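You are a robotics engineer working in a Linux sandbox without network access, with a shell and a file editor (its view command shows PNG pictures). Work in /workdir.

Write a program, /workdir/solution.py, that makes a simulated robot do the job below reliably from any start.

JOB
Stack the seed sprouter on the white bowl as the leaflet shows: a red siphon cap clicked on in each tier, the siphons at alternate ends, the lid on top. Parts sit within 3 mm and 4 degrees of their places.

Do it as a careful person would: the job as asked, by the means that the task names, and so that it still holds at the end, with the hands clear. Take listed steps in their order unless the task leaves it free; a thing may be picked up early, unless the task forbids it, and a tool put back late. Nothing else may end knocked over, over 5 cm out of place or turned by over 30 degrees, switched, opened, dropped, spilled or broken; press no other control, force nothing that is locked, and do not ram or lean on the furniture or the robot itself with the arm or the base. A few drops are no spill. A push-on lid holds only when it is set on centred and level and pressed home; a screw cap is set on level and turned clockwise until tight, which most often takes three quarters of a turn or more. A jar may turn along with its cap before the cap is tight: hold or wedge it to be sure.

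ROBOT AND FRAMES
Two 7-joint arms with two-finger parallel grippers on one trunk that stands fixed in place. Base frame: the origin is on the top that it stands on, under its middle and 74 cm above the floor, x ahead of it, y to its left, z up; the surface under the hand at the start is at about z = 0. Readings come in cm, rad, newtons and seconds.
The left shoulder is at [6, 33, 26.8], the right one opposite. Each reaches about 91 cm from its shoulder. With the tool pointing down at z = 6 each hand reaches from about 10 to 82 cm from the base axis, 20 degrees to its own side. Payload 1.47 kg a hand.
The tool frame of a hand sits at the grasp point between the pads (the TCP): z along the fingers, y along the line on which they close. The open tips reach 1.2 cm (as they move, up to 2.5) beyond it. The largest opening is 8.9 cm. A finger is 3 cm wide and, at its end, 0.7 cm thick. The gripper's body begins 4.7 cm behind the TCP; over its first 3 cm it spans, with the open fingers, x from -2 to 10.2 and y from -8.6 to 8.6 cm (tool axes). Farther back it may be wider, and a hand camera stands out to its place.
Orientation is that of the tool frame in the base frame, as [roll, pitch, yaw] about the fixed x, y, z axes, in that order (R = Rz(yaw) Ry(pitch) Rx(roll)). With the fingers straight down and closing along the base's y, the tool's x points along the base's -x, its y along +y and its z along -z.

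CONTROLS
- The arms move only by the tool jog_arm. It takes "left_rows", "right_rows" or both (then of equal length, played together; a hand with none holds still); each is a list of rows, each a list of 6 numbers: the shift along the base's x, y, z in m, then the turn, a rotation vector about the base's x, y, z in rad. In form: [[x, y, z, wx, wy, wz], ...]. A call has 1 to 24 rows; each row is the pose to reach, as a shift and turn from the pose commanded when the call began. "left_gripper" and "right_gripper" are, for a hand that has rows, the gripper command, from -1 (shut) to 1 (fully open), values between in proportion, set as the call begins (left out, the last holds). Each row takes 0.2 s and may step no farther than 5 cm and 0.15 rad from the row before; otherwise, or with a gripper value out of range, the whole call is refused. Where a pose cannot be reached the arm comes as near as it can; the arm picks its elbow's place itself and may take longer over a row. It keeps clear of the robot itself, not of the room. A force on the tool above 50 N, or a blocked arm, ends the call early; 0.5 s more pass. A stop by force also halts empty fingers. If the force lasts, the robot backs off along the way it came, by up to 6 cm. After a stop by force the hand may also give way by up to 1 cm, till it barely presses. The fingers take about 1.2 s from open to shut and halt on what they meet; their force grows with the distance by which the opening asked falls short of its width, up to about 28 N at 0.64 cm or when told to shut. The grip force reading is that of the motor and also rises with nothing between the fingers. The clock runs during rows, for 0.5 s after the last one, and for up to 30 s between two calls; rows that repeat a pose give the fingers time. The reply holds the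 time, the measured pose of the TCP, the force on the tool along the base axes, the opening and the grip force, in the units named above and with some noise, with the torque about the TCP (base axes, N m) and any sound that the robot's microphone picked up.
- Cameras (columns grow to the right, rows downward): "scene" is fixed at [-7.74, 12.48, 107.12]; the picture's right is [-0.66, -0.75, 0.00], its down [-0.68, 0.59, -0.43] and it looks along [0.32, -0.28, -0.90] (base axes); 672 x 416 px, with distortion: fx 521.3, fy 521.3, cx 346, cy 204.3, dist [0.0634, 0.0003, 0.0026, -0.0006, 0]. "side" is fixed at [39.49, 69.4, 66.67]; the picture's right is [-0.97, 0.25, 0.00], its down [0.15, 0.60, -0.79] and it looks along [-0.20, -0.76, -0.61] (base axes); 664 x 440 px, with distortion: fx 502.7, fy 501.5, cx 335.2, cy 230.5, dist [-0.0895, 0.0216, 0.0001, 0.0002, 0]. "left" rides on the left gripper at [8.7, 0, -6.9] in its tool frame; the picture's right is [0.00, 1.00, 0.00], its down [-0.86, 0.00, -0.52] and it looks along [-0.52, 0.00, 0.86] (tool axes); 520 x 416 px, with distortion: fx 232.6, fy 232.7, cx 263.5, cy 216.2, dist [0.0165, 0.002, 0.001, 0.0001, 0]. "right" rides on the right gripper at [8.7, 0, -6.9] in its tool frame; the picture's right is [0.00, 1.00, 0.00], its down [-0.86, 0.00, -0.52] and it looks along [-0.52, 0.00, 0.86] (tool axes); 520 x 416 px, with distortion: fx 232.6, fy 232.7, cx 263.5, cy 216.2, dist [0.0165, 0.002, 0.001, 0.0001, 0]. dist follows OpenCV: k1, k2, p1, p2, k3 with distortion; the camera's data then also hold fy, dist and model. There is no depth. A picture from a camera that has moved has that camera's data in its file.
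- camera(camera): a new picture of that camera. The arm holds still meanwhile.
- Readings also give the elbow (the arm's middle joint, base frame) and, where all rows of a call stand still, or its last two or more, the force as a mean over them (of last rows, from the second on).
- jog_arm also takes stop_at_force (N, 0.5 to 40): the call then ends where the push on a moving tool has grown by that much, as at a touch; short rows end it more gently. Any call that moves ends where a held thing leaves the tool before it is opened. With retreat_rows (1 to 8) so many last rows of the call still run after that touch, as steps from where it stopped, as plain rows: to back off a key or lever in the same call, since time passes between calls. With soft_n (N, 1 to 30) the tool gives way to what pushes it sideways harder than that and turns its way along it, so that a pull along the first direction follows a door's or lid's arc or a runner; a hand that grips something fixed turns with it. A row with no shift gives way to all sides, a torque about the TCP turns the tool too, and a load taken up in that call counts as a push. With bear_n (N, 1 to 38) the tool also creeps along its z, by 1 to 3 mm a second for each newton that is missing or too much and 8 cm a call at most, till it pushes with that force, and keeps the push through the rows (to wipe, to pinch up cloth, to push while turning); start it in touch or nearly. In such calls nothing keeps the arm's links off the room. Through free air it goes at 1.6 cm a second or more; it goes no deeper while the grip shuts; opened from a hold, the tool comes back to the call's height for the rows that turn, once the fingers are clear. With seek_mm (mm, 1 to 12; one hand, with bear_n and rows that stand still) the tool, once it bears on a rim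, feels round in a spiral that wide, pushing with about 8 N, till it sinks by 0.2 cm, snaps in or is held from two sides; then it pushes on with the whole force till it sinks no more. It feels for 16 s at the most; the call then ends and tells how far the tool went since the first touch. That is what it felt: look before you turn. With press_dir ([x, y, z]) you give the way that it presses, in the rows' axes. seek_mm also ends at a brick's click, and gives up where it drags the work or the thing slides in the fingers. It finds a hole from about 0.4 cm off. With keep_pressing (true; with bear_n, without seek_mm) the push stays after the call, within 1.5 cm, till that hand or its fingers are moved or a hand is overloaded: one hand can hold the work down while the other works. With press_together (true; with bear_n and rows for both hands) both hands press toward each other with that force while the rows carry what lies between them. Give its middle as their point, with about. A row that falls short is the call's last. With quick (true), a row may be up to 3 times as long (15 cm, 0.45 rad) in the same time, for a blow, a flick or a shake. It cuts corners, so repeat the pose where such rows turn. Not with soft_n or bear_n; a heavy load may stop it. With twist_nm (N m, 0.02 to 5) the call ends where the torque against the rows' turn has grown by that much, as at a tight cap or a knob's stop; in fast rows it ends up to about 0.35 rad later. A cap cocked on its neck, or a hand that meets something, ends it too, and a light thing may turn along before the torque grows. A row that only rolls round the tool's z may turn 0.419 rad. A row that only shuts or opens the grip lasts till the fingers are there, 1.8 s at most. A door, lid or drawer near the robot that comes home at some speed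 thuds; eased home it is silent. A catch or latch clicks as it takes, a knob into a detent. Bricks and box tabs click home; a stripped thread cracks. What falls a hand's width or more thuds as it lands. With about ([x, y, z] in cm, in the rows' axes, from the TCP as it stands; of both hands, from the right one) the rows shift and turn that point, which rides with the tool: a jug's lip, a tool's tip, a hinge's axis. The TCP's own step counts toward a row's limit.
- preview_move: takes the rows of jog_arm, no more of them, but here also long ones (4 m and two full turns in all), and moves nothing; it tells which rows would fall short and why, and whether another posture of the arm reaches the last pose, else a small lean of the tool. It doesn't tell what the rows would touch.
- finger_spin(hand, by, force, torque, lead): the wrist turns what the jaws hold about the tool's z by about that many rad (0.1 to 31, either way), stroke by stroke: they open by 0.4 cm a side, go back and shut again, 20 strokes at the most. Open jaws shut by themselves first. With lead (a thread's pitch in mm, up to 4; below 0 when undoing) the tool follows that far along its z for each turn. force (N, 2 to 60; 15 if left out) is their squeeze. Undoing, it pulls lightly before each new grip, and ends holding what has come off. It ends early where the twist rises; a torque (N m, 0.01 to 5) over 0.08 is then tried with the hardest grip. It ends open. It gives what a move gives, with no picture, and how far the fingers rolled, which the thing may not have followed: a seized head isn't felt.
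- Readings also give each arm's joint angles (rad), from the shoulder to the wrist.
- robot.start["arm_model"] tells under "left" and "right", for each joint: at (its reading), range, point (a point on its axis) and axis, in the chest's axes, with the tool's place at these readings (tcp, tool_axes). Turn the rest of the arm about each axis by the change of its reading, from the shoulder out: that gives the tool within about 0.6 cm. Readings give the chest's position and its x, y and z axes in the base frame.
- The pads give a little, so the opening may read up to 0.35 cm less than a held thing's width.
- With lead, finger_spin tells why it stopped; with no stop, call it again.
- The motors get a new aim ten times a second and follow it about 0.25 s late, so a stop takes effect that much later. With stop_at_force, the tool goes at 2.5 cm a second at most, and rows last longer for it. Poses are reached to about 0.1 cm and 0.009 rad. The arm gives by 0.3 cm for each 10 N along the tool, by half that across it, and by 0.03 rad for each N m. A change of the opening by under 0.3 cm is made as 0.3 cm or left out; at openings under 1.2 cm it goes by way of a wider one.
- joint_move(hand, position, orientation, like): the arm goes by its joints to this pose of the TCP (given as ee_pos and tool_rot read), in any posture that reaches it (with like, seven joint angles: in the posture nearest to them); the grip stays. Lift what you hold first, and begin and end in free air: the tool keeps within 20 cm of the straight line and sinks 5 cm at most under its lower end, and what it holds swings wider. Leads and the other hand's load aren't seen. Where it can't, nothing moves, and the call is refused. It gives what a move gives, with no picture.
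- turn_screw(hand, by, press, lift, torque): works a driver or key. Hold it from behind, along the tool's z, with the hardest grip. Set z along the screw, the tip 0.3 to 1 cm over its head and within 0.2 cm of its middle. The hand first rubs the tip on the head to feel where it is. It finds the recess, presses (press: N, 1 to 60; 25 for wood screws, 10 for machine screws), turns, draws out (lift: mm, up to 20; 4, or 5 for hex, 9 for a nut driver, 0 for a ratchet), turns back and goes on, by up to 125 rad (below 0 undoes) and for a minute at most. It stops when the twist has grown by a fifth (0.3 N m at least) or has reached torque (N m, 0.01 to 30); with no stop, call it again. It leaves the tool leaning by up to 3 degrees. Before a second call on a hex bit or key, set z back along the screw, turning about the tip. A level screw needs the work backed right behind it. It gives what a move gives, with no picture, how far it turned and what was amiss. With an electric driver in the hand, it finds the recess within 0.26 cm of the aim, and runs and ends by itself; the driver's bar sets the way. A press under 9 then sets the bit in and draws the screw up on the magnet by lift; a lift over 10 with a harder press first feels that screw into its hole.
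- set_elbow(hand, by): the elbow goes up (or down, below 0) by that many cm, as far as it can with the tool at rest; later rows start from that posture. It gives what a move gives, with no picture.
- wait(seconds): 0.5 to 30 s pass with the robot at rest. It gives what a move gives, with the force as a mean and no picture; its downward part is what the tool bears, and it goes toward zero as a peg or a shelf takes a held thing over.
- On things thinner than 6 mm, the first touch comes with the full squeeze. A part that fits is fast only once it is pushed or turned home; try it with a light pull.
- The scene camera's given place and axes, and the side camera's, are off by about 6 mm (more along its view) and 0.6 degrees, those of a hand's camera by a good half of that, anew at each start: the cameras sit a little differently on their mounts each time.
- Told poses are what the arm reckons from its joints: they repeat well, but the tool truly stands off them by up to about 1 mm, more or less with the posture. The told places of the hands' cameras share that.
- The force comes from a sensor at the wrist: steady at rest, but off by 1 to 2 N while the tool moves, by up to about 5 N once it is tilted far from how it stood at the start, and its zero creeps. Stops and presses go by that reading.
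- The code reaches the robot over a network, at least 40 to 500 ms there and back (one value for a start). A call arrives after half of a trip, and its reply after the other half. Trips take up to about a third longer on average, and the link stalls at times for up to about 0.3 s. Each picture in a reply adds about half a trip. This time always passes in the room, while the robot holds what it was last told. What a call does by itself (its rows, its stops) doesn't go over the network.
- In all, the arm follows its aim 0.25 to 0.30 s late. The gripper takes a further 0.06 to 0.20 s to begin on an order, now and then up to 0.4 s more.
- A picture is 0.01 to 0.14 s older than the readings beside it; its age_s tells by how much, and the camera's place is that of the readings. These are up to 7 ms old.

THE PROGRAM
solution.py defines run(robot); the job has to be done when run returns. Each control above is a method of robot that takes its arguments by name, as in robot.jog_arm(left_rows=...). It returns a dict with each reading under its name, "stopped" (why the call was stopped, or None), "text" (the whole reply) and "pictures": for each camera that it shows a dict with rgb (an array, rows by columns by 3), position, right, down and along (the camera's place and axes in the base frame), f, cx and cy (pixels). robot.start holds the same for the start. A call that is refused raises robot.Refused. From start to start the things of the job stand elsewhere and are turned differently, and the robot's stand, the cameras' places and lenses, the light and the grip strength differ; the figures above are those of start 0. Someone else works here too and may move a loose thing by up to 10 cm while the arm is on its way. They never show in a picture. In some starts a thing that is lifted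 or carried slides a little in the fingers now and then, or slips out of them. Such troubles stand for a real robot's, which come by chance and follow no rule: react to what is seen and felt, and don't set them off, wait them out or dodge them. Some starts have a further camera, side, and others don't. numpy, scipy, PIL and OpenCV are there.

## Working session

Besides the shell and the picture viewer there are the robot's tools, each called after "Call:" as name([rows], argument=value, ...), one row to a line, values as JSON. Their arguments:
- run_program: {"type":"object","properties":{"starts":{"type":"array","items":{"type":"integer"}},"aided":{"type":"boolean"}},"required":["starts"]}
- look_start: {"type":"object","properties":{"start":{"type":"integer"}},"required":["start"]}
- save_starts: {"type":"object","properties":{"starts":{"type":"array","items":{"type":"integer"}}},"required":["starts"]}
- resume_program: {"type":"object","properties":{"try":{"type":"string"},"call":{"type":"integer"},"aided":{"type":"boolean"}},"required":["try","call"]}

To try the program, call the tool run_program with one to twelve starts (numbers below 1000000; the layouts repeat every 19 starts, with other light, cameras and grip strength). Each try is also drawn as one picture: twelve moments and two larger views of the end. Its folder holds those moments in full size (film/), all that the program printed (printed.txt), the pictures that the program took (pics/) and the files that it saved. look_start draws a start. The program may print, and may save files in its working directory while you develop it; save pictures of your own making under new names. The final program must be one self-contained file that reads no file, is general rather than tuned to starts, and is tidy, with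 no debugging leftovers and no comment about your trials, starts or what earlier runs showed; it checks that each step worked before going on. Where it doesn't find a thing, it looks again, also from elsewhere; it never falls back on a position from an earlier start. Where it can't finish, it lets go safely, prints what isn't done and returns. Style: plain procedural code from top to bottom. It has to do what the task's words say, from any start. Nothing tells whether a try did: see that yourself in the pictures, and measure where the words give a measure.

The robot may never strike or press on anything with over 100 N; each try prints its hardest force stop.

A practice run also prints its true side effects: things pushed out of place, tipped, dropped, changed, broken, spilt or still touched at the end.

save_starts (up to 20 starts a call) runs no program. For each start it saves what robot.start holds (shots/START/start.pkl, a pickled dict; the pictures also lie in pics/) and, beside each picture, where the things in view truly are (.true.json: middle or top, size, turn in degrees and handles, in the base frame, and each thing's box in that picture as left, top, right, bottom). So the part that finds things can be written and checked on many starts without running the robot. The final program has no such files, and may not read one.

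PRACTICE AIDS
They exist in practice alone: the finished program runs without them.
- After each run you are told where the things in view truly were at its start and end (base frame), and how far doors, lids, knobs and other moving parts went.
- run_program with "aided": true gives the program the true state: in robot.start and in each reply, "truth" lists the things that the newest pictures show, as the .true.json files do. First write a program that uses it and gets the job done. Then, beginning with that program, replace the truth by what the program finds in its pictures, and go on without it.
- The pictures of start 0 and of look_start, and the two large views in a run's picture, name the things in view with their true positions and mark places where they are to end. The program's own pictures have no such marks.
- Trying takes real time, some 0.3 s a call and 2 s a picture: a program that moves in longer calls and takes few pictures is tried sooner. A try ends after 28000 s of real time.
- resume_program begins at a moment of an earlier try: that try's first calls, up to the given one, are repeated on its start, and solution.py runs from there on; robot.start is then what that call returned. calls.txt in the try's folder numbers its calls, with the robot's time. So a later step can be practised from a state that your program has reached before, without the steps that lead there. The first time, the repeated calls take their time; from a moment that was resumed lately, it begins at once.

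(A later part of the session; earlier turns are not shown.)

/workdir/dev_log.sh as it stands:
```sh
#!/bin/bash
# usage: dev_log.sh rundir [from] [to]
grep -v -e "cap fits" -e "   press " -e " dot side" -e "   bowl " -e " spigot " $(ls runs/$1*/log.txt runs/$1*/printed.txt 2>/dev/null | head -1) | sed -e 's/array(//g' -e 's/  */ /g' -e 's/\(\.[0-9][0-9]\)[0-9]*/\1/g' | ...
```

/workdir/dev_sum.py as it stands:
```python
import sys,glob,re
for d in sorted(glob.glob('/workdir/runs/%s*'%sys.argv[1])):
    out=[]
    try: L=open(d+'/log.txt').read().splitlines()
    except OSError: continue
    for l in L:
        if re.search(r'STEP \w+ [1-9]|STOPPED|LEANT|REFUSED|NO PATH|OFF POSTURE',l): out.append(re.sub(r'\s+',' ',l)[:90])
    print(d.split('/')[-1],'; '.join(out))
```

Call:
run_program(starts=[100,101,102,103,104,105,106,107,108,109,110,111])

```text
start 100: the program ran to its end; ended at 743 s after 519 calls; force stops 0; side effects: none; picture: runs/025_start100/film.png
truly, at the start (base frame, cm): drip bowl middle [36.8, 4.9, 2.4], turned -73.0 degrees; sprouting tier middle [33.8, 25.0, 2.9], turned 169.0 degrees; sprouting tier middle [44.7, 39.6, 2.9], turned 170.0 degrees; sprouting tier middle [39.9, -12.8, 2.9], turned 0.0 degrees; sprouter lid middle [42.4, -30.6, 2.4], turned 69.0 degrees; siphon cap middle [27.7, -13.4, 2.0], turned -90.0 degrees; siphon cap middle [30.8, -20.3, 1.8], turned 79.0 degrees; siphon cap middle [22.1, -29.7, 0.8], turned 57.0 degrees; siphon board middle [36.9, -19.4, 0.5], turned -90.0 degrees; sprouter leaflet middle [63.2, 1.0, 13.3], turned -91.0 degrees; tray board middle [39.1, 30.6, 0.5], turned -100.0 degrees
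truly, at the end (base frame, cm): drip bowl middle [36.8, 4.9, 2.4], turned -73.0 degrees; sprouting tier middle [36.8, 4.9, 9.6], turned 106.0 degrees; sprouting tier middle [36.8, 5.0, 13.0], turned -74.0 degrees; sprouting tier middle [36.8, 4.8, 6.2], turned -73.0 degrees; sprouter lid middle [36.8, 4.9, 15.9], turned 106.0 degrees; siphon cap middle [38.1, 0.2, 6.1], turned -53.0 degrees; siphon cap middle [35.4, 9.5, 9.5], turned -62.0 degrees; siphon cap middle [38.1, 0.4, 12.9], turned -35.0 degrees; tray board middle [39.1, 30.6, 0.5], turned -100.0 degrees; siphon board middle [36.9, -19.4, 0.5], turned -90.0 degrees
The sprouter is stacked.
cpu 11.9

start 101: the program ran to its end; ended at 657 s after 455 calls; force stops 0; side effects: none; picture: runs/025_start101/film.png
truly, at the start (base frame, cm): drip bowl middle [33.3, -3.4, 2.4], turned -72.0 degrees; sprouting tier middle [31.9, 18.6, 2.9], turned 10.0 degrees; sprouting tier middle [33.2, 30.3, 2.9], turned 10.0 degrees; sprouting tier middle [39.0, -22.3, 2.9], turned 6.0 degrees; sprouter lid middle [38.7, -41.9, 2.3], turned -16.0 degrees; siphon cap middle [29.0, -23.3, 1.8], turned 41.0 degrees; siphon cap middle [28.0, -28.9, 1.8], turned 22.0 degrees; siphon cap middle [19.5, -39.4, 0.9], turned -34.0 degrees; siphon board middle [36.6, -29.2, 0.5], turned -84.0 degrees; sprouter leaflet middle [62.2, -0.7, 13.3], turned -93.0 degrees; tray board middle [34.4, 23.8, 0.5], turned -80.0 degrees
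truly, at the end (base frame, cm): drip bowl middle [33.3, -3.4, 2.4], turned -72.0 degrees; sprouting tier middle [33.3, -3.4, 9.6], turned 108.0 degrees; sprouting tier middle [33.3, -3.4, 13.0], turned -73.0 degrees; sprouting tier middle [33.3, -3.4, 6.2], turned -72.0 degrees; sprouter lid middle [33.3, -3.5, 15.9], turned 108.0 degrees; siphon cap middle [34.8, -7.9, 6.1], turned -43.0 degrees; siphon cap middle [31.8, 1.2, 9.5], turned -46.0 degrees; siphon cap middle [34.7, -8.0, 12.9], turned -94.0 degrees; tray board middle [34.4, 23.8, 0.5], turned -80.0 degrees; siphon board middle [36.6, -29.2, 0.5], turned -84.0 degrees
The sprouter is stacked.
cpu 11.3

start 102: the program ran to its end; ended at 636 s after 453 calls; force stops 0; side effects: none; picture: runs/025_start102/film.png
truly, at the start (base frame, cm): drip bowl middle [34.5, -4.8, 2.4], turned -89.0 degrees; sprouting tier middle [38.2, 12.5, 2.9], turned 25.0 degrees; sprouting tier middle [32.4, 31.3, 2.9], turned 33.0 degrees; sprouting tier middle [39.9, -22.3, 2.9], turned 2.0 degrees; sprouter lid middle [40.7, -44.1, 2.1], turned -36.0 degrees; siphon cap middle [29.0, -17.4, 1.7], turned 67.0 degrees; siphon cap middle [27.9, -29.3, 2.0], turned -88.0 degrees; siphon cap middle [21.7, -36.1, 0.9], turned 56.0 degrees; sprouter leaflet middle [62.7, 0.7, 13.3], turned -90.0 degrees; tray board middle [34.9, 20.0, 0.5], turned -86.0 degrees; siphon board middle [37.1, -29.0, 0.5], turned -88.0 degrees
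truly, at the end (base frame, cm): drip bowl middle [34.5, -4.8, 2.4], turned -88.0 degrees; sprouting tier middle [34.6, -4.8, 9.6], turned 91.0 degrees; sprouting tier middle [34.6, -4.8, 13.0], turned -89.0 degrees; sprouting tier middle [34.5, -4.7, 6.2], turned -88.0 degrees; sprouter lid middle [34.6, -4.9, 15.9], turned 91.0 degrees; siphon cap middle [34.7, -9.5, 6.1], turned 48.0 degrees; siphon cap middle [34.5, 0.0, 9.5], turned -58.0 degrees; siphon cap middle [34.6, -9.6, 12.9], turned 148.0 degrees; siphon board middle [37.1, -29.0, 0.5], turned -88.0 degrees; tray board middle [34.9, 20.0, 0.5], turned -86.0 degrees
The sprouter is stacked.
cpu 11.2

start 103: the program ran to its end; ended at 1011 s after 663 calls; force stops 0; side effects: none; picture: runs/025_start103/film.png
truly, at the start (base frame, cm): drip bowl middle [26.4, 11.2, 2.4], turned -37.0 degrees; sprouting tier middle [26.9, 28.0, 2.9], turned 0.0 degrees; sprouting tier middle [30.4, 46.3, 2.9], turned -162.0 degrees; sprouting tier middle [30.0, -7.1, 2.9], turned 0.0 degrees; sprouter lid middle [29.6, -23.4, 2.4], turned -55.0 degrees; siphon cap middle [19.3, -1.8, 1.8], turned 57.0 degrees; siphon cap middle [17.8, -13.7, 2.0], turned -90.0 degrees; siphon cap middle [10.7, -23.7, 0.9], turned 44.0 degrees; sprouter leaflet middle [51.0, 11.7, 13.3], turned -92.0 degrees; siphon board middle [27.0, -13.7, 0.5], turned -90.0 degrees; tray board middle [26.9, 34.6, 0.5], turned -90.0 degrees
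truly, at the end (base frame, cm): drip bowl middle [26.4, 11.2, 2.4], turned -37.0 degrees; sprouting tier middle [26.4, 11.2, 9.6], turned 144.0 degrees; sprouting tier middle [26.3, 11.2, 13.0], turned -36.0 degrees; sprouting tier middle [26.4, 11.2, 6.2], turned -36.0 degrees; sprouter lid middle [26.3, 11.1, 15.9], turned -36.0 degrees; siphon cap middle [30.3, 8.4, 6.1], turned -62.0 degrees; siphon cap middle [22.5, 14.0, 9.5], turned 21.0 degrees; siphon cap middle [30.1, 8.3, 12.9], turned 114.0 degrees; tray board middle [26.9, 34.6, 0.5], turned -90.0 degrees; sprouter leaflet middle [51.0, 11.7, 13.3], turned -92.0 degrees; siphon board middle [27.0, -13.7, 0.5], turned -90.0 degrees
The sprouter is stacked.
cpu 14.9

start 104: the program ran to its end; ended at 796 s after 489 calls; force stops 0; side effects: none; picture: runs/025_start104/film.png
truly, at the start (base frame, cm): drip bowl middle [33.0, -4.8, 2.4], turned -54.0 degrees; sprouting tier middle [36.6, 12.5, 2.9], turned -2.0 degrees; sprouting tier middle [45.4, 27.3, 2.9], turned 72.0 degrees; sprouting tier middle [39.9, -22.8, 2.9], turned 0.0 degrees; sprouter lid middle [37.8, -40.4, 2.4], turned -156.0 degrees; siphon cap middle [29.7, -20.1, 1.8], turned -38.0 degrees; siphon cap middle [30.0, -28.5, 1.8], turned 63.0 degrees; siphon cap middle [19.0, -36.2, 0.9], turned -165.0 degrees; tray board middle [36.8, 19.1, 0.5], turned -92.0 degrees; siphon board middle [36.9, -29.4, 0.5], turned -90.0 degrees; sprouter leaflet middle [61.3, -8.2, 13.3], turned -88.0 degrees
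truly, at the end (base frame, cm): drip bowl middle [33.0, -4.8, 2.4], turned -54.0 degrees; sprouting tier middle [33.1, -4.9, 9.6], turned 126.0 degrees; sprouting tier middle [33.0, -4.9, 13.0], turned -54.0 degrees; sprouting tier middle [33.0, -4.8, 6.2], turned -54.0 degrees; sprouter lid middle [33.0, -4.9, 15.9], turned -54.0 degrees; siphon cap middle [35.8, -8.7, 6.1], turned 41.0 degrees; siphon cap middle [30.2, -1.0, 9.5], turned -71.0 degrees; siphon cap middle [35.9, -8.8, 12.9], turned 119.0 degrees; siphon board middle [36.9, -29.4, 0.5], turned -90.0 degrees; tray board middle [36.8, 19.1, 0.5], turned -92.0 degrees
The sprouter is stacked.
cpu 12.3

start 105: the program ran to its end; ended at 1118 s after 673 calls; force stops 0; side effects: none; picture: runs/025_start105/film.png
truly, at the start (base frame, cm): drip bowl middle [23.8, 5.0, 2.4], turned 103.0 degrees; sprouting tier middle [28.6, 21.7, 2.9], turned 4.0 degrees; sprouting tier middle [27.6, 34.8, 2.9], turned 4.0 degrees; sprouting tier middle [30.0, -12.6, 2.9], turned -2.0 degrees; sprouter lid middle [32.1, -32.4, 2.3], turned 163.0 degrees; siphon cap middle [17.7, -12.8, 2.0], turned -92.0 degrees; siphon cap middle [18.1, -20.7, 1.8], turned -111.0 degrees; siphon cap middle [10.4, -23.3, 0.9], turned -70.0 degrees; sprouter leaflet middle [51.4, 7.0, 13.3], turned -87.0 degrees; siphon board middle [26.7, -19.1, 0.5], turned -92.0 degrees; tray board middle [28.1, 28.3, 0.5], turned -86.0 degrees
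truly, at the end (base frame, cm): drip bowl middle [23.8, 5.0, 2.4], turned 103.0 degrees; sprouting tier middle [23.7, 5.0, 9.6], turned -77.0 degrees; sprouting tier middle [23.7, 5.0, 13.0], turned 103.0 degrees; sprouting tier middle [23.8, 5.1, 6.2], turned 103.0 degrees; sprouter lid middle [23.7, 5.0, 15.9], turned -77.0 degrees; siphon cap middle [22.7, 9.8, 6.1], turned -161.0 degrees; siphon cap middle [24.8, 0.3, 9.5], turned -128.0 degrees; siphon cap middle [22.7, 9.6, 12.9], turned -114.0 degrees; tray board middle [28.1, 28.3, 0.5], turned -86.0 degrees; siphon board middle [26.7, -19.1, 0.5], turned -92.0 degrees; sprouter leaflet middle [51.4, 7.0, 13.3], turned -87.0 degrees
The sprouter is stacked.
cpu 16.7

start 106: the program ran to its end; ended at 1108 s after 714 calls; force stops 0; side effects: none; picture: runs/025_start106/film.png
truly, at the start (base frame, cm): drip bowl middle [25.6, 9.7, 2.4], turned -99.0 degrees; sprouting tier middle [27.2, 26.9, 2.9], turned -5.0 degrees; sprouting tier middle [27.7, 44.7, 2.9], turned -77.0 degrees; sprouting tier middle [31.1, -7.7, 2.9], turned -1.0 degrees; sprouter lid middle [32.0, -24.8, 2.4], turned 12.0 degrees; siphon cap middle [21.0, -6.4, 1.8], turned 60.0 degrees; siphon cap middle [18.8, -14.1, 2.0], turned -91.0 degrees; siphon cap middle [10.9, -21.4, 0.9], turned -134.0 degrees; sprouter leaflet middle [49.7, 21.4, 13.3], turned -90.0 degrees; siphon board middle [28.0, -14.3, 0.5], turned -91.0 degrees; tray board middle [27.8, 33.5, 0.5], turned -95.0 degrees
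truly, at the end (base frame, cm): drip bowl middle [25.6, 9.7, 2.4], turned -99.0 degrees; sprouting tier middle [25.7, 9.7, 9.6], turned 81.0 degrees; sprouting tier middle [25.6, 9.7, 13.0], turned -99.0 degrees; sprouting tier middle [25.6, 9.7, 6.2], turned -99.0 degrees; sprouter lid middle [25.6, 9.7, 15.9], turned 81.0 degrees; siphon cap middle [24.9, 4.9, 6.1], turned -55.0 degrees; siphon cap middle [26.4, 14.5, 9.5], turned -10.0 degrees; siphon cap middle [24.9, 5.0, 12.9], turned -116.0 degrees; sprouter leaflet middle [49.7, 21.4, 13.3], turned -90.0 degrees; tray board middle [27.8, 33.5, 0.5], turned -95.0 degrees; siphon board middle [28.0, -14.3, 0.5], turned -91.0 degrees
The sprouter is stacked.
cpu 16.1

start 107: the program ran to its end; ended at 617 s after 438 calls; force stops 0; side effects: none; picture: runs/025_start107/film.png
truly, at the start (base frame, cm): drip bowl middle [32.6, 0.1, 2.4], turned 150.0 degrees; sprouting tier middle [35.0, 16.1, 2.9], turned -4.0 degrees; sprouting tier middle [39.1, 31.6, 2.9], turned -92.0 degrees; sprouting tier middle [35.2, -16.0, 2.9], turned 172.0 degrees; sprouter lid middle [34.9, -31.0, 2.4], turned 0.0 degrees; siphon cap middle [22.7, -18.4, 2.0], turned -90.0 degrees; siphon cap middle [22.7, -24.4, 2.0], turned -90.0 degrees; siphon cap middle [18.9, -27.5, 1.2], turned -170.0 degrees; sprouter leaflet middle [56.4, 0.1, 13.3], turned -90.0 degrees; tray board middle [35.4, 22.7, 0.5], turned -94.0 degrees; siphon board middle [31.9, -24.4, 0.5], turned -90.0 degrees
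truly, at the end (base frame, cm): drip bowl middle [32.6, 0.1, 2.4], turned 150.0 degrees; sprouting tier middle [32.7, 0.1, 9.6], turned -29.0 degrees; sprouting tier middle [32.7, 0.2, 13.0], turned 151.0 degrees; sprouting tier middle [32.7, 0.1, 6.2], turned 151.0 degrees; sprouter lid middle [32.7, 0.1, 15.9], turned -30.0 degrees; siphon cap middle [28.5, 2.4, 6.1], turned -123.0 degrees; siphon cap middle [36.9, -2.2, 9.5], turned -1.0 degrees; siphon cap middle [28.5, 2.5, 12.9], turned 145.0 degrees; siphon board middle [31.9, -24.4, 0.5], turned -90.0 degrees; tray board middle [35.4, 22.7, 0.5], turned -94.0 degrees
The sprouter is stacked.
cpu 10.1

start 108: the program ran to its end; ended at 713 s after 528 calls; force stops 0; side effects: none; picture: runs/025_start108/film.png
truly, at the start (base frame, cm): drip bowl middle [35.5, 3.7, 2.4], turned 23.0 degrees; sprouting tier middle [39.7, 21.6, 2.9], turned 11.0 degrees; sprouting tier middle [36.2, 37.7, 2.9], turned 126.0 degrees; sprouting tier middle [41.8, -13.5, 2.9], turned -170.0 degrees; sprouter lid middle [42.1, -28.8, 2.4], turned -86.0 degrees; siphon cap middle [27.7, -13.4, 2.0], turned -90.0 degrees; siphon cap middle [30.7, -21.8, 1.8], turned -136.0 degrees; siphon cap middle [20.9, -25.8, 0.9], turned 70.0 degrees; siphon board middle [36.9, -19.4, 0.5], turned -90.0 degrees; tray board middle [38.5, 28.1, 0.5], turned -79.0 degrees; sprouter leaflet middle [62.4, 0.6, 13.3], turned -87.0 degrees
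truly, at the end (base frame, cm): drip bowl middle [35.6, 3.7, 2.4], turned 23.0 degrees; sprouting tier middle [35.7, 3.8, 9.6], turned -157.0 degrees; sprouting tier middle [35.6, 3.8, 13.0], turned 22.0 degrees; sprouting tier middle [35.6, 3.7, 6.2], turned 23.0 degrees; sprouter lid middle [35.6, 3.8, 15.9], turned 23.0 degrees; siphon cap middle [40.0, 5.6, 6.1], turned -174.0 degrees; siphon cap middle [31.3, 1.9, 9.5], turned 177.0 degrees; siphon cap middle [40.0, 5.6, 12.9], turned -169.0 degrees; tray board middle [38.5, 28.1, 0.5], turned -79.0 degrees; siphon board middle [36.9, -19.4, 0.5], turned -90.0 degrees
The sprouter is stacked.
cpu 13.5

start 109: the program ran to its end; ended at 628 s after 446 calls; force stops 0; side effects: none; picture: runs/025_start109/film.png
truly, at the start (base frame, cm): drip bowl middle [27.2, -4.8, 2.4], turned 41.0 degrees; sprouting tier middle [33.1, 12.8, 2.9], turned -3.0 degrees; sprouting tier middle [31.9, 30.9, 2.9], turned 8.0 degrees; sprouting tier middle [36.6, -23.0, 2.9], turned 94.0 degrees; sprouter lid middle [39.6, -42.8, 2.3], turned 134.0 degrees; siphon cap middle [25.2, -24.3, 1.8], turned -7.0 degrees; siphon cap middle [22.7, -29.4, 2.0], turned -90.0 degrees; siphon cap middle [24.2, -37.5, 1.8], turned 52.0 degrees; sprouter leaflet middle [56.0, -4.6, 13.3], turned -90.0 degrees; tray board middle [33.5, 19.3, 0.5], turned -93.0 degrees; siphon board middle [31.9, -29.4, 0.5], turned -90.0 degrees
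truly, at the end (base frame, cm): drip bowl middle [27.2, -4.8, 2.4], turned 40.0 degrees; sprouting tier middle [27.1, -4.9, 9.6], turned -139.0 degrees; sprouting tier middle [27.1, -4.8, 13.0], turned 41.0 degrees; sprouting tier middle [27.2, -4.8, 6.2], turned 41.0 degrees; sprouter lid middle [27.1, -4.8, 15.9], turned -140.0 degrees; siphon cap middle [30.8, -1.7, 6.1], turned -51.0 degrees; siphon cap middle [23.5, -8.0, 9.5], turned -104.0 degrees; siphon cap middle [30.8, -1.7, 12.9], turned -26.0 degrees; siphon board middle [31.9, -29.4, 0.5], turned -90.0 degrees; tray board middle [33.5, 19.3, 0.5], turned -93.0 degrees; sprouter leaflet middle [56.0, -4.6, 13.3], turned -90.0 degrees
The sprouter is stacked.
cpu 10.7

start 110: the program ran to its end; ended at 1006 s after 701 calls; force stops 0; side effects: none; picture: runs/025_start110/film.png
truly, at the start (base frame, cm): drip bowl middle [29.4, 4.6, 2.4], turned -94.0 degrees; sprouting tier middle [27.5, 20.8, 2.9], turned -177.0 degrees; sprouting tier middle [27.9, 41.4, 2.9], turned 46.0 degrees; sprouting tier middle [34.1, -13.6, 2.9], turned -7.0 degrees; sprouter lid middle [34.5, -29.4, 2.4], turned -30.0 degrees; siphon cap middle [23.0, -7.8, 1.8], turned -33.0 degrees; siphon cap middle [22.9, -15.8, 1.8], turned -128.0 degrees; siphon cap middle [17.1, -21.2, 0.9], turned -83.0 degrees; sprouter leaflet middle [57.8, 3.6, 13.3], turned -89.0 degrees; siphon board middle [30.4, -19.8, 0.5], turned -97.0 degrees; tray board middle [29.9, 31.1, 0.5], turned -88.0 degrees
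truly, at the end (base frame, cm): drip bowl middle [29.4, 4.6, 2.4], turned -94.0 degrees; sprouting tier middle [29.4, 4.7, 9.6], turned 86.0 degrees; sprouting tier middle [29.4, 4.6, 13.0], turned -94.0 degrees; sprouting tier middle [29.4, 4.6, 6.2], turned -94.0 degrees; sprouter lid middle [29.5, 4.5, 15.9], turned 85.0 degrees; siphon cap middle [29.1, -0.2, 6.1], turned -4.0 degrees; siphon cap middle [29.8, 9.5, 9.5], turned -46.0 degrees; siphon cap middle [29.1, -0.2, 12.9], turned 102.0 degrees; tray board middle [29.9, 31.1, 0.5], turned -88.0 degrees; siphon board middle [30.4, -19.8, 0.5], turned -97.0 degrees
The sprouter is stacked.
cpu 20.6

start 111: the program ran to its end; ended at 719 s after 529 calls; force stops 0; side effects: none; picture: runs/025_start111/film.png
truly, at the start (base frame, cm): drip bowl middle [35.8, -2.3, 2.4], turned -109.0 degrees; sprouting tier middle [39.3, 16.0, 2.9], turned -1.0 degrees; sprouting tier middle [41.8, 34.0, 2.9], turned 63.0 degrees; sprouting tier middle [41.0, -20.0, 2.9], turned -2.0 degrees; sprouter lid middle [42.7, -37.4, 2.4], turned -151.0 degrees; siphon cap middle [29.0, -14.1, 1.8], turned -174.0 degrees; siphon cap middle [28.6, -26.2, 2.0], turned -92.0 degrees; siphon cap middle [28.5, -30.2, 1.8], turned -5.0 degrees; sprouter leaflet middle [61.9, -0.8, 13.3], turned -90.0 degrees; tray board middle [39.4, 22.6, 0.5], turned -91.0 degrees; siphon board middle [37.8, -26.5, 0.5], turned -92.0 degrees
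truly, at the end (base frame, cm): drip bowl middle [35.8, -2.3, 2.4], turned -109.0 degrees; sprouting tier middle [35.8, -2.2, 9.6], turned 71.0 degrees; sprouting tier middle [35.7, -2.2, 13.0], turned -108.0 degrees; sprouting tier middle [35.8, -2.3, 6.2], turned -109.0 degrees; sprouter lid middle [35.8, -2.3, 15.9], turned -108.0 degrees; siphon cap middle [34.3, -6.8, 6.1], turned 11.0 degrees; siphon cap middle [37.3, 2.3, 9.5], turned -122.0 degrees; siphon cap middle [34.2, -6.8, 12.9], turned -149.0 degrees; siphon board middle [37.8, -26.5, 0.5], turned -92.0 degrees; tray board middle [39.4, 22.6, 0.5], turned -91.0 degrees
The sprouter is stacked.
cpu 14.1
```

```bash
cd /workdir && python dev_sum.py 025; for d in runs/025_*; do echo $d $(grep -c "HEARD" $d/log.txt) $(grep HEARD $d/log.txt | sed 's/.*\] //' | sort | uniq -c | tr '\n' ';' | cut -c1-200); done
```

```text
025_start100 [457 660s] STOPPED joint_move stopped (right hand): the held thing left the tool; the comm; [474 681s] STEP close_lid 1 level 3
025_start101 
025_start102 [274 386s] STOPPED jog_arm stopped in row 4 (left hand): the held thing left the tool; the; [286 401s] STEP stack_tier 1 level 2
025_start103 
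025_start104 [192 320s] OFF POSTURE left [ 0.94 -0.01 0.09 2.25 0. 0.91 0.09] [ 0.56 -0.02 0.47 2.25 0.
025_start105 [415 668s] STEP stack_tier 1 level 2; [482 790s] STOPPED joint_move stopped (left hand): the held thing left the tool; the comma; [494 810s] STEP fit_siphon 1 level 3; [530 876s] STEP fit_siphon 2 level 3
025_start106 [108 162s] OFF POSTURE right [ 1.13 0.02 0.07 2.32 -0. 0.8 -0.22] [ 0.81 0.03 0.39 2.32 -0; [306 470s] STOPPED jog_arm stopped in row 4 (right hand): the held thing left the tool; th; [327 502s] STEP stack_tier 1 level 1
025_start107 
025_start108 [170 226s] STOPPED jog_arm stopped in row 5 (left hand): the held thing left the tool; the; [182 242s] STEP stack_tier 1 level 1; [351 470s] STOPPED joint_move stopped (left hand): the held thing left the tool; the comma; [363 488s] STEP stack_tier 1 level 2
025_start109 
025_start110 [468 668s] STEP fit_siphon 1 level 3; [516 739s] STEP fit_siphon 2 level 3
025_start111 [139 189s] STEP fit_siphon 1 level 1
runs/025_start100 4 3 snap; 1 thud;
runs/025_start101 3 3 snap;
runs/025_start102 3 3 snap;
runs/025_start103 3 3 snap;
runs/025_start104 3 3 snap;
runs/025_start105 3 3 snap;
runs/025_start106 3 3 snap;
runs/025_start107 3 3 snap;
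runs/025_start108 3 3 snap;
runs/025_start109 3 3 snap;
runs/025_start110 3 3 snap;
runs/025_start111 3 3 snap;
```

View /workdir/runs/025_start105/film.png

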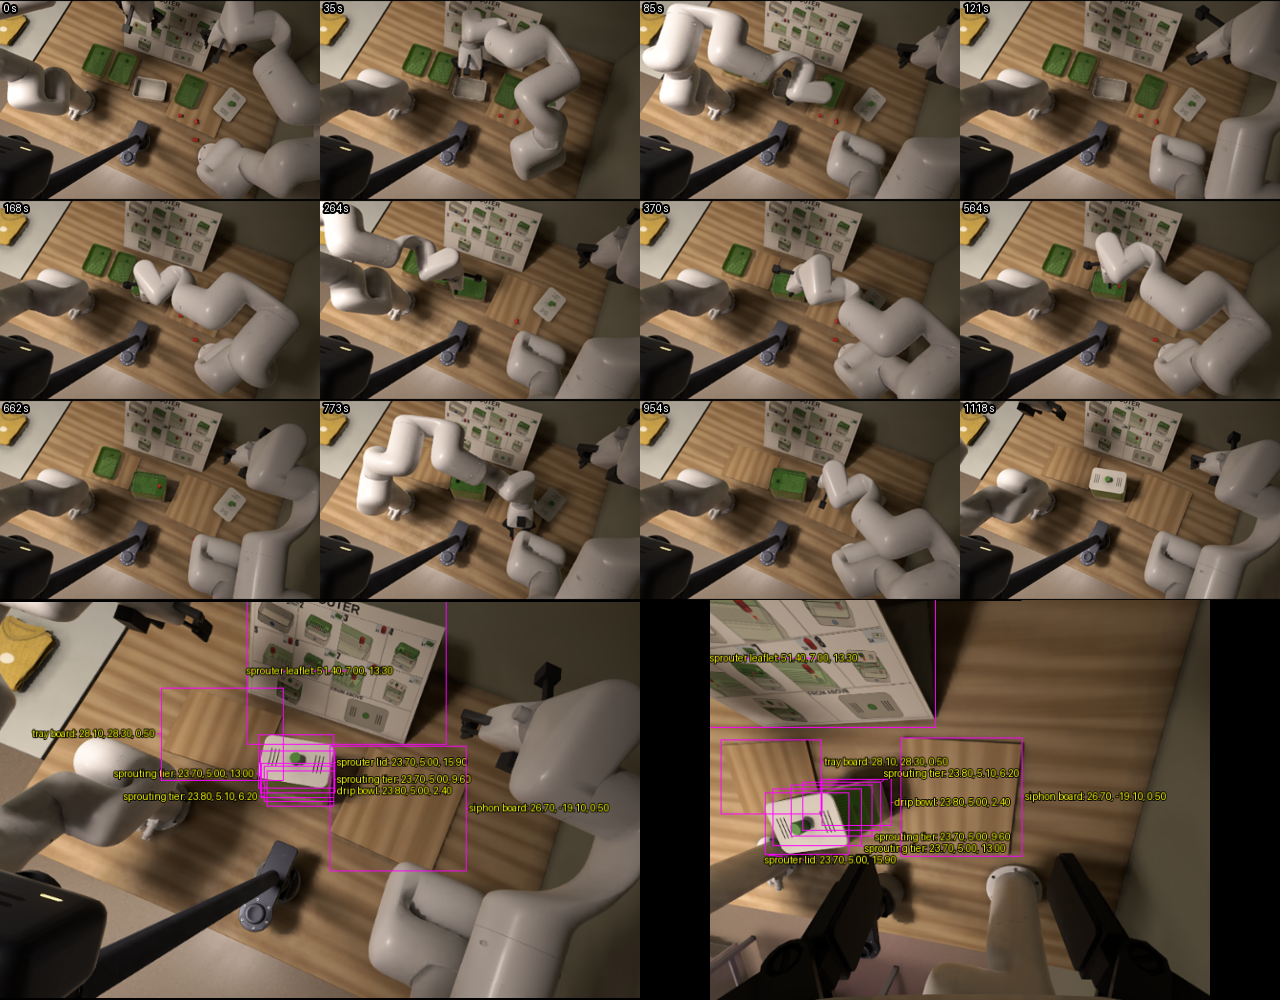

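```bash
cd /workdir && W=230 ./dev_log.sh 025_start100 445 490; echo; W=230 ./dev_log.sh 025_start102 262 300; echo; W=230 ./dev_log.sh 025_start106 295 340; echo; W=230 ./dev_log.sh 025_start108 160 190;  W=230 ./dev_log.sh 025_start108 340 372
```

```text
[448 646s] lid [ 42.31 -30.6 1.71] 68.58 tilt 0.42 shift [-0.07 -0.02 0.02] found 1.0 0.04 
[453 655s] lowered [-0.01 -0. -0. ] [ 0.2 -0.1 0.6] False
[454 656s] shut 2.35 [ 0. -0.2 0.9] [0. 0. 2.86]
[457 660s] STOPPED joint_move stopped (right hand): the held thing left the tool; the commanded pose is now the measured one
[457 660s] HEARD ['heard: thud'] thud
[465 672s] on stack lid [6.73 4.83 3.3 ] yaw -27.41 tilt 23.47 found 0.16 0.69 
[465 672s] stack [36.7 4.89 14.88] -73.83 shift [-0.02 -0.06 -0.1 ] found 0.99 0.03 tilt 0.03 
[474 681s] survey ('lid', [ 44. , -15.5, 1.8]), 0.92) ('tier', [ 43.6, -14.7, 4.9]), 0.56) ('tier', [36.8, 6.5, 4.9]), 0.47) ('tier', [ 6. , -32.7, 4.9]), 0.38) ('tier', [56.4, 16.9, 4.9]), 0.37) ('tier', [ 56.4, -15.1, 4.9]), 0.3
[474 681s] STEP close_lid 1 level 3
[481 689s] lid [ 44.06 -15.47 1.67] 78.34 tilt 0.1 shift [ 0.06 0.03 -0.13] found 0.94 0.04 
[481 689s] grip ('right', 0.63, [ 0. , -0. , 2.85]), [0.43, 0.02, 0. , 2.4 , 0. , 0.72, 0.63]))
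[485 694s] lid [ 44.03 -15.47 1.69] 78.39 tilt 0.31 shift [-0.03 -0. 0.02] found 0.96 0.04 
[487 701s] lowered [-0.01 -0.04 0.06] [0.1 0.4 0.5] False
[488 702s] shut 2.35 [0. 0.4 0.7] [0.02 0. 2.91]

[262 364s] stack [34.61 -4.72 11.59] 91.64 shift [0.03 0.01 0.02] found 0.98 0.02 tilt 0.03 
[262 364s] cap in tier [ 4.87 0.02 -1.8 ] 2.14
[262 364s] STEP stack_tier 0 level 2
[265 368s] tier [32.38 31.34 4.86] 32.86 tilt 0.07 shift [-0.42 0.04 -0.04] found 1.0 0.03 
[265 368s] grip ('left', 0.74, [ 2. , -4.86, 0.45]), [ 0.25, -0.47, 0. , 2.85, -0. , 0.76, 0.82]))
[269 377s] tier [32.39 31.32 4.86] 32.83 tilt 0.17 shift [ 0. -0.01 -0. ] found 1.0 0.03 
[271 383s] lowered [ 0.03 -0.02 -0.01] [0. 0. 0.4] False
[272 384s] shut 0.29 [ 0.2 -0.2 0.4] [ 1.97 -4.86 0.43]
[274 386s] STOPPED jog_arm stopped in row 4 (left hand): the held thing left the tool; the commanded pose is now the measured one
[280 395s] on stack tier [-0.02 -0.04 -3.32] yaw 0.2 tilt 0.12 found 1.0 0.04 
[280 395s] stack [34.58 -4.7 11.6 ] 91.84 shift [-0.03 0.02 0.01] found 1.0 0.03 tilt 0.01 
[286 401s] survey ('lid', [ 40.8, -43.9, 1.8]), 0.98) ('tier', [32.8, 30.9, 4.9]), 0.8) ('tier', [ 40.8, -43.5, 4.9]), 0.64) ('tier', [33.2, -1.9, 4.9]), 0.44) ('tier', [ 6. , -32.7, 4.9]), 0.38) ('tier', [ 56. , -15.1, 4.9]), 0.3
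[286 401s] STEP stack_tier 1 level 2
[290 408s] tier [32.63 30.89 4.88] 31.79 tilt 0.06 shift [-0.17 -0.01 -0.02] found 1.0 0.03 
[290 408s] grip ('left', 0.73, [ 2. , -4.86, 0.45]), [ 0.26, -0.46, -0. , 2.84, 0. , 0.76, 0.81]))
[294 415s] tier [32.63 30.89 4.89] 31.92 tilt 0.21 shift [-0. 0. 0.] found 1.0 0.03 
[299 424s] lowered [-0.01 -0.02 0.02] [ 0.2 -0.3 0.3] False
[300 426s] shut 0.29 [ 0.2 -0.2 0.3] [ 2.02 -4.86 0.47]

[297 456s] tier [27.21 26.97 4.92] -5.16 tilt 0.22 shift [ 0.06 -0.01 0.06] found 0.99 0.05 
[302 466s] lowered [0.04 0.03 0.09] [ 0. -0.6 0.2] False
[304 469s] shut 0.27 [ 0. -0.5 0.2] [1.95 4.86 0.58]
[306 470s] STOPPED jog_arm stopped in row 4 (right hand): the held thing left the tool; the commanded pose is now the measured one
[313 484s] on stack tier [-0.01 -0.02 -3.31] yaw -0.04 tilt 0.75 found 1.0 0.04 
[313 484s] stack [25.57 9.7 8.18] -98.54 shift [ 0.02 -0.05 0.02] found 1.0 0.03 tilt 0.05 
[327 502s] survey ('lid', [ 32. , -24.7, 1.8]), 0.96) ('tier', [27.2, 27.3, 4.9]), 0.86) ('tier', [27.6, 45.3, 4.9]), 0.64) ('tier', [ 32.4, -23.9, 4.9]), 0.49) ('tier', [ 6. , -32.7, 4.9]), 0.43) ('tier', [26.4, 11.3, 4.9]), 0.43
[327 502s] STEP stack_tier 1 level 1
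[332 511s] tier [27.27 27.49 4.9 ] 176.21 tilt 0.13 shift [0.07 0.19 0. ] found 0.95 0.03 
[332 511s] grip ('right', 1.03, [2. , 4.86, 0.45]), [1.28, 0.89, 0. , 1.05, 0. , 1.2 , 1.35]))

[161 208s] tier [39.71 21.61 4.83] 10.68 tilt 0.08 shift [-0.29 0.11 -0.07] found 0.97 0.03 
[161 208s] grip ('left', 1.11, [2. , 4.86, 0.45]), [ 0.41, -0.05, 0. , 2.47, 0. , 0.73, -2.55]))
[165 217s] tier [39.73 21.63 4.83] 10.65 tilt 0.09 shift [0.02 0.03 0. ] found 1.0 0.03 
[167 224s] lowered [ 0. -0.03 0.06] [ 0.1 0.5 -0.1] False
[168 225s] shut 0.26 [0. 0.3 0.1] [1.99 4.86 0.5 ]
[170 226s] STOPPED jog_arm stopped in row 5 (left hand): the held thing left the tool; the commanded pose is now the measured one
[176 235s] on stack tier [ 0.06 0.01 -3.4 ] yaw -0.28 tilt 0.26 found 1.0 0.04 
[176 235s] stack [35.62 3.78 8.19] 23.05 shift [-0.04 -0.03 -0.04] found 1.0 0.03 tilt 0.01 
[182 242s] survey ('lid', [ 42.4, -28.9, 1.8]), 0.97) ('tier', [40.4, 20.3, 4.9]), 0.89) ('tier', [36.4, 37.9, 4.9]), 0.81) ('tier', [ 42.4, -28.9, 4.9]), 0.65) ('tier', [38.4, 4.7, 4.9]), 0.47) ('tier', [ 6. , -32.5, 4.9]), 0.38)
[182 242s] STEP stack_tier 1 level 1
[186 247s] tier [40.34 20.43 4.85] 9.35 tilt 0.21 shift [-0.06 0.13 -0.05] found 1.0 0.03 
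[186 247s] grip ('left', 0.45, [2. , 4.86, 0.45]), [ 0.25, -0.29, -0. , 2.71, 0. , 0.73, 0.41]))
[190 252s] tier [40.36 20.46 4.89] 9.28 tilt 0.09 shift [0.03 0.02 0.03] found 1.0 0.03 
[342 458s] tier [36.16 37.68 4.83] 125.48 tilt 0.28 shift [ 0.01 -0.03 0. ] found 1.0 0.03 
[347 466s] lowered [ 0.01 0. -0.02] [-0.1 0.2 0. ] False
[348 467s] shut 0.26 [-0.1 0. 0.4] [ 1.99 -4.86 0.41]
[351 470s] STOPPED joint_move stopped (left hand): the held thing left the tool; the commanded pose is now the measured one
[357 480s] on stack tier [ 0.06 -0.01 -3.34] yaw -0.02 tilt 0.51 found 1.0 0.04 
[357 480s] stack [35.69 3.83 11.51] -156.9 shift [0.04 0.01 0. ] found 1.0 0.03 tilt 0.03 
[363 488s] survey ('lid', [ 42. , -28.9, 1.8]), 0.97) ('tier', [37.6, 30.3, 4.9]), 0.93) ('tier', [ 42. , -28.9, 4.9]), 0.64) ('tier', [38.4, 4.7, 4.9]), 0.48) ('tier', [ 6. , -32.5, 4.9]), 0.37) ('tier', [55.2, 16.3, 4.9]), 0.37)
[363 488s] STEP stack_tier 1 level 2
[367 494s] tier [37.26 30.51 4.84] 92.99 tilt 0.05 shift [-0.34 0.21 -0.06] found 1.0 0.03 
[367 494s] grip ('left', 0.28, [2. , 4.86, 0.45]), [ 0.01, -0.18, 0. , 2.6 , 0. , 0.72, -1.51]))
[371 499s] tier [37.23 30.52 4.85] 93.01 tilt 0.23 shift [-0.03 0.01 0.01] found 1.0 0.03 
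```

```bash
cd /workdir && W=230 ./dev_log.sh 025_start105 385 560; echo; W=230 ./dev_log.sh 025_start110 430 540; echo; W=230 ./dev_log.sh 025_start111 95 150
```

```text
[393 632s] tier [27.6 34.82 4.86] 4.46 tilt 0.28 shift [ 0.07 -0.02 0.03] found 1.0 0.03 
[395 639s] lowered [ 0. 0.01 -0.05] [0. 1.1 0. ] False
[396 641s] shut 0.0 [ 0.1 1. -0.1] [ 2. -4.86 0.4 ]
[403 652s] on stack tier [ 0.03 -0.03 -3.3 ] yaw -0.08 tilt 0.27 found 0.96 0.04 
[403 652s] stack [23.79 5.01 11.61] -76.96 shift [0.02 0.03 0.02] found 0.96 0.03 tilt 0.01 
[415 668s] survey ('lid', [ 32. , -32.3, 1.8]), 0.98) ('tier', [28. , 29.7, 4.9]), 0.88) ('tier', [ 32.4, -31.9, 4.9]), 0.52) ('tier', [22. , 8.1, 4.9]), 0.45) ('tier', [ 6. , -32.7, 4.9]), 0.42) ('tier', [47.2, 25.3, 4.9]), 0.41)
[415 668s] STEP stack_tier 1 level 2
[419 676s] tier [28.27 29.71 4.91] 7.35 tilt 0.17 shift [0.27 0.01 0.01] found 0.99 0.03 
[419 676s] grip ('right', 0.97, [ 2. , -4.86, 0.45]), [1.22, 0.6 , 0. , 1.55, 0. , 1. , 1.09]))
[427 693s] tier [28.28 29.68 4.88] 7.43 tilt 0.16 shift [ 0.01 -0.02 -0.03] found 1.0 0.03 
[432 704s] lowered [-0.03 0.03 0.02] [ 0. 1.3 -0.4] False
[433 706s] shut 0.28 [-0.1 1.3 -0.5] [ 2.03 -4.86 0.45]
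[438 713s] stack [23.79 5.04 11.61] -76.91 shift [ 0. 0.02 -0. ] found 1.0 0.04 tilt 0.01 
[441 718s] in hand [ 2.04 -4.85 0.51] shift [0.01 0.01 0.06] turn [ 0.11 0.23 -0.25] found 0.93 0.08 
[445 726s] lowered [-0.02 0.03 0.36] [0. 1.4 0.3] True
[445 726s] nest -0.04 [-0.16, 0.01, 0.01]
[446 727s] pull [-0.02 -0.06] [ 0.02 -0.05 -0.04] [-0.1 1.8 -0.2]
[452 736s] on stack tier [-0.05 -0.06 -0.04] yaw -0.27 tilt 0.32 found 0.97 0.04 
[452 736s] STEP fit_siphon 0 level 3
[464 751s] cap [ 10.37 -23.35 0.98] [ 0.35 -0.94 0. ] found 0.96 0.05 
[464 751s] cap plan ('left', 9.7, -40, [ 0.25, -0. , 2.6 ]), [ 0., 1., -0.]), [1.17, 0.49, 0.08, 1.88, 0.85, 0.95, 1.02]))
[473 772s] cap from hover [ 0.02 0.11 -0.05] found 0.9 
[476 780s] lowered [-0. 0.02 0.02] [ 0.1 -0.3 0.4] False
[477 782s] shut 2.2 [ 0.1 -0.3 0.5] [0.27 0. 2.63]
[482 790s] STOPPED joint_move stopped (left hand): the held thing left the tool; the commanded pose is now the measured one
[488 802s] stack [23.8 5.05 14.91] 102.74 shift [-0.06 0.05 -0.06] found 0.95 0.02 tilt 0.02 
[494 810s] survey ('lid', [ 32. , -32.3, 1.8]), 0.99) ('tier', [ 32.4, -31.5, 4.9]), 0.51) ('tier', [22. , 7.7, 4.9]), 0.47) ('tier', [ 6. , -32.7, 4.9]), 0.41) ('tier', [47.2, 25.3, 4.9]), 0.41) ('tier', [46. , -9.5, 4.9]), 0.4) 
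[494 810s] STEP fit_siphon 1 level 3
[501 822s] cap [18.1 57.88 0.95] [0.02 1. 0. ] found 0.98 0.04 
[504 827s] cap [18.12 57.9 0.89] [0.02 1. 0. ] found 0.96 0.04 
[504 827s] end 1.0 facing 0.57 ratio 1.07
[504 827s] cap plan ('left', 2.46, 60, [-0.1 , 0. , 2.65]), [ 0.87, 0. , -0.5 ]), [-1.3 , 0.02, 0.05, 2.42, 0.16, 1.21, 0.21]))
[508 833s] cap from hover [-0.01 0.02 -0.04] found 0.98 
[511 842s] lowered [-0. 0.01 0.03] [-0.2 -0.5 -0.3] False
[512 844s] shut 1.68 [-0.1 -0.6 0.2] [-0.12 0. 2.69]
[517 855s] lowered [-0.01 -0. 4.6 ] [-0.2 -0.7 0.5] True
[517 855s] set down 4.0 0.0
[524 866s] stack [23.79 5.08 14.93] 102.72 shift [-0.01 0.04 0.02] found 0.94 0.02 tilt 0.05 
[530 876s] survey ('lid', [ 32.4, -32.3, 1.8]), 0.98) ('tier', [ 32.8, -31.5, 4.9]), 0.5) ('tier', [22. , 7.7, 4.9]), 0.47) ('tier', [ 6. , -32.7, 4.9]), 0.42) ('tier', [47.6, 25.3, 4.9]), 0.41) ('tier', [46. , -9.5, 4.9]), 0.4) c
[530 876s] STEP fit_siphon 2 level 3
[541 894s] cap [35.04 27.01 1.72] [ 0.95 -0.3 0. ] found 0.89 0.05 
[541 894s] end 1.0 facing 0.43 ratio 0.5
[544 901s] cap [35.08 27.01 1.73] [ 0.95 -0.3 0. ] found 0.92 0.03 
[544 901s] end 1.0 facing 0.42 ratio 0.58
[544 901s] end -1.0 facing 0.57 ratio 0.96
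[544 901s] cap plan ('right', 2.44, 60, [-0.1 , 0. , 2.65]), [ 0.87, 0. , -0.5 ]), [ 1.28, 0.83, 0.04, 1.26, -0.61, 1.15, -1.25]))
[548 907s] cap from hover [-0.02 0.03 -0.01] found 0.96 
[551 915s] lowered [ 0.03 -0.06 0.01] [ 0.1 1. -0.2] False
[552 917s] shut 1.68 [ 0. 1. -0.3] [-0.06 0. 2.65]
[560 935s] lowered [ 0.02 -0.02 0.7 ] [0.4 0.8 0.8] True
[560 935s] set down 0.1 1.68

[432 614s] on stack tier [-0.09 -0.08 -0. ] yaw 0.18 tilt 0.1 found 0.98 0.04 
[432 614s] STEP fit_siphon 0 level 3
[439 623s] cap [ 17.04 -21.27 0.91] [ 0.16 -0.99 0. ] found 0.68 0.06 
[442 628s] cap [ 16.99 -21.25 0.86] [ 0.14 -0.99 0. ] found 0.91 0.04 
[442 628s] end 1.0 facing 0.52 ratio 0.93
[446 636s] cap [ 17.02 -21.25 0.93] [ 0.14 -0.99 0. ] found 0.89 0.03 
[446 636s] end 1.0 facing 0.52 ratio 0.89
[446 636s] end -1.0 facing 0.53 ratio 0.84
[446 636s] cap plan ('left', 5.85, 15, [-0.2, -0. , 2.1]), [ 0.97, -0. , 0.26]), [ 1.34, 0.3 , 0.02, 2.16, 0.02, 0.42, -0.08]))
[451 644s] cap from hover [ 0.02 0.01 -0.02] found 0.85 
[456 653s] lowered [-0.01 -0.02 0.74] [ 0.5 -0.4 -0.8] True
[462 660s] stack [29.36 4.63 14.93] -93.84 shift [ 0.05 -0.01 0. ] found 0.99 0.02 tilt 0.02 
[468 668s] survey ('lid', [ 34.4, -29.5, 1.8]), 0.98) ('tier', [ 34.8, -29.1, 4.9]), 0.52) ('tier', [30. , 6.1, 4.9]), 0.47) ('tier', [ 6. , -32.7, 4.9]), 0.4) ('tier', [ 52.4, -13.1, 4.9]), 0.39) ('tier', [52. , 19.7, 4.9]), 0.38
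[468 668s] STEP fit_siphon 1 level 3
[476 680s] cap [ 17. -21.29 0.91] [ 0.13 -0.99 0. ] found 0.84 0.06 
[476 680s] end 1.0 facing 0.52 ratio 0.89
[480 688s] cap [ 17.02 -21.26 0.92] [ 0.13 -0.99 0. ] found 0.85 0.03 
[480 688s] end 1.0 facing 0.52 ratio 0.86
[480 688s] end -1.0 facing 0.53 ratio 0.88
[484 697s] cap [ 17.03 -21.25 0.92] [ 0.13 -0.99 0. ] found 0.85 0.03 
[484 697s] end 1.0 facing 0.52 ratio 0.83
[484 697s] end -1.0 facing 0.53 ratio 0.89
[484 697s] end -1.0 facing 0.45 ratio 0.87
[484 697s] cap plan ('right', 7.53, 60, [-0.1 , -0. , 2.65]), [ 0.87, -0. , -0.5 ]), [ 1.22, -0.44, -0.03, 2.87, -0.27, 1.19, -0.34]))
[494 712s] cap from hover [ 0.05 0.17 -0.04] found 0.98 
[499 721s] lowered [-0.01 0.02 0.67] [-0.7 -0.3 0.1] True
[507 730s] stack [29.38 4.65 15. ] -94.02 shift [0.03 0.03 0.07] found 0.93 0.02 tilt 0.01 
[516 739s] survey ('lid', [ 34.4, -29.5, 1.8]), 0.98) ('tier', [ 34.8, -29.1, 4.9]), 0.51) ('tier', [30. , 6.1, 4.9]), 0.47) ('tier', [ 6. , -32.3, 4.9]), 0.4) ('tier', [ 52.4, -12.7, 4.9]), 0.39) ('tier', [52. , 19.7, 4.9]), 0.39
[516 739s] STEP fit_siphon 2 level 3
[524 750s] cap [ 17.04 -21.24 0.83] [-0.11 0.99 0. ] found 0.82 0.06 
[524 750s] end 1.0 facing 0.51 ratio 0.94
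[528 756s] cap [ 17.02 -21.28 0.93] [ 0.13 -0.99 0. ] found 0.82 0.03 
[528 756s] end -1.0 facing 0.52 ratio 0.91
[528 756s] end 1.0 facing 0.53 ratio 0.84
[531 761s] cap [ 17.02 -21.26 0.93] [ 0.13 -0.99 0. ] found 0.83 0.03 
[531 761s] end -1.0 facing 0.52 ratio 0.91
[531 761s] end 1.0 facing 0.53 ratio 0.84
[531 761s] end -1.0 facing 0.45 ratio 0.83
[531 761s] cap plan ('left', 8.81, -15, [1.25, 0. , 2.75]), [ 0., -1., 0.]), [ 1.33, 0.45, -0.04, 1.82, 0.34, 0.95, 1.2 ]))
[535 767s] cap from hover [-0.03 -0.03 -0.01] found 0.79 
[540 776s] lowered [-0.05 -0.06 0.02] [ 0.4 0.2 -1.5] False

[96 133s] on stack tier [ 0.09 0.08 -0.02] yaw 0.48 tilt 0.3 found 1.0 0.04 
[96 133s] STEP fit_siphon 0 level 1
[102 138s] cap [ 28.94 -11.61 1.02] [-0.99 -0.14 0. ] found 0.98 0.05 
[102 138s] end 1.0 facing 0.45 ratio 1.05
[105 144s] cap [ 29. -11.64 0.9 ] [-0.99 -0.12 0. ] found 0.87 0.03 
[105 144s] end 1.0 facing 0.45 ratio 1.02
[105 144s] end -1.0 facing 0.57 ratio 0.2
[105 144s] cap plan ('right', 5.06, 60, [-0.1 , 0. , 2.65]), [ 0.87, -0. , -0.5 ]), [ 1.51, -0.62, -0.67, 2.99, -1.36, 0.73, -1.28]))
[119 162s] cap from hover [-0.07 -0.02 -0.02] found 0.94 
[124 171s] lowered [-0.06 0.02 0.64] [ 0.1 -0.4 0.4] True
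[133 181s] stack [35.8 -2.34 8.17] -108.64 shift [ 0.01 0.01 -0.03] found 1.0 0.02 tilt 0.01 
[139 189s] survey ('lid', [ 42.8, -37.3, 1.8]), 1.0) ('tier', [42. , 33.9, 4.9]), 0.89) ('tier', [39.6, 15.9, 4.9]), 0.88) ('tier', [ 42.8, -36.9, 4.9]), 0.65) ('tier', [36.4, -0.1, 4.9]), 0.47) ('tier', [ 6. , -32.5, 4.9]), 0.38)
[139 189s] STEP fit_siphon 1 level 1
[146 197s] cap [ 28.98 -11.75 1.07] [0.99 0.13 0. ] found 0.68 0.06 
[149 201s] cap [ 29. -11.65 0.93] [-0.99 -0.11 0. ] found 0.85 0.05 
[149 201s] end -1.0 facing 0.56 ratio 0.17
[149 201s] cap plan ('left', 9.01, -15, [ 0. , -0. , 2.15]), [-0., 1., -0.]), [ 1.17, 0.47, -0.04, 1.78, -0.07, 1.14, -0.29]))
```

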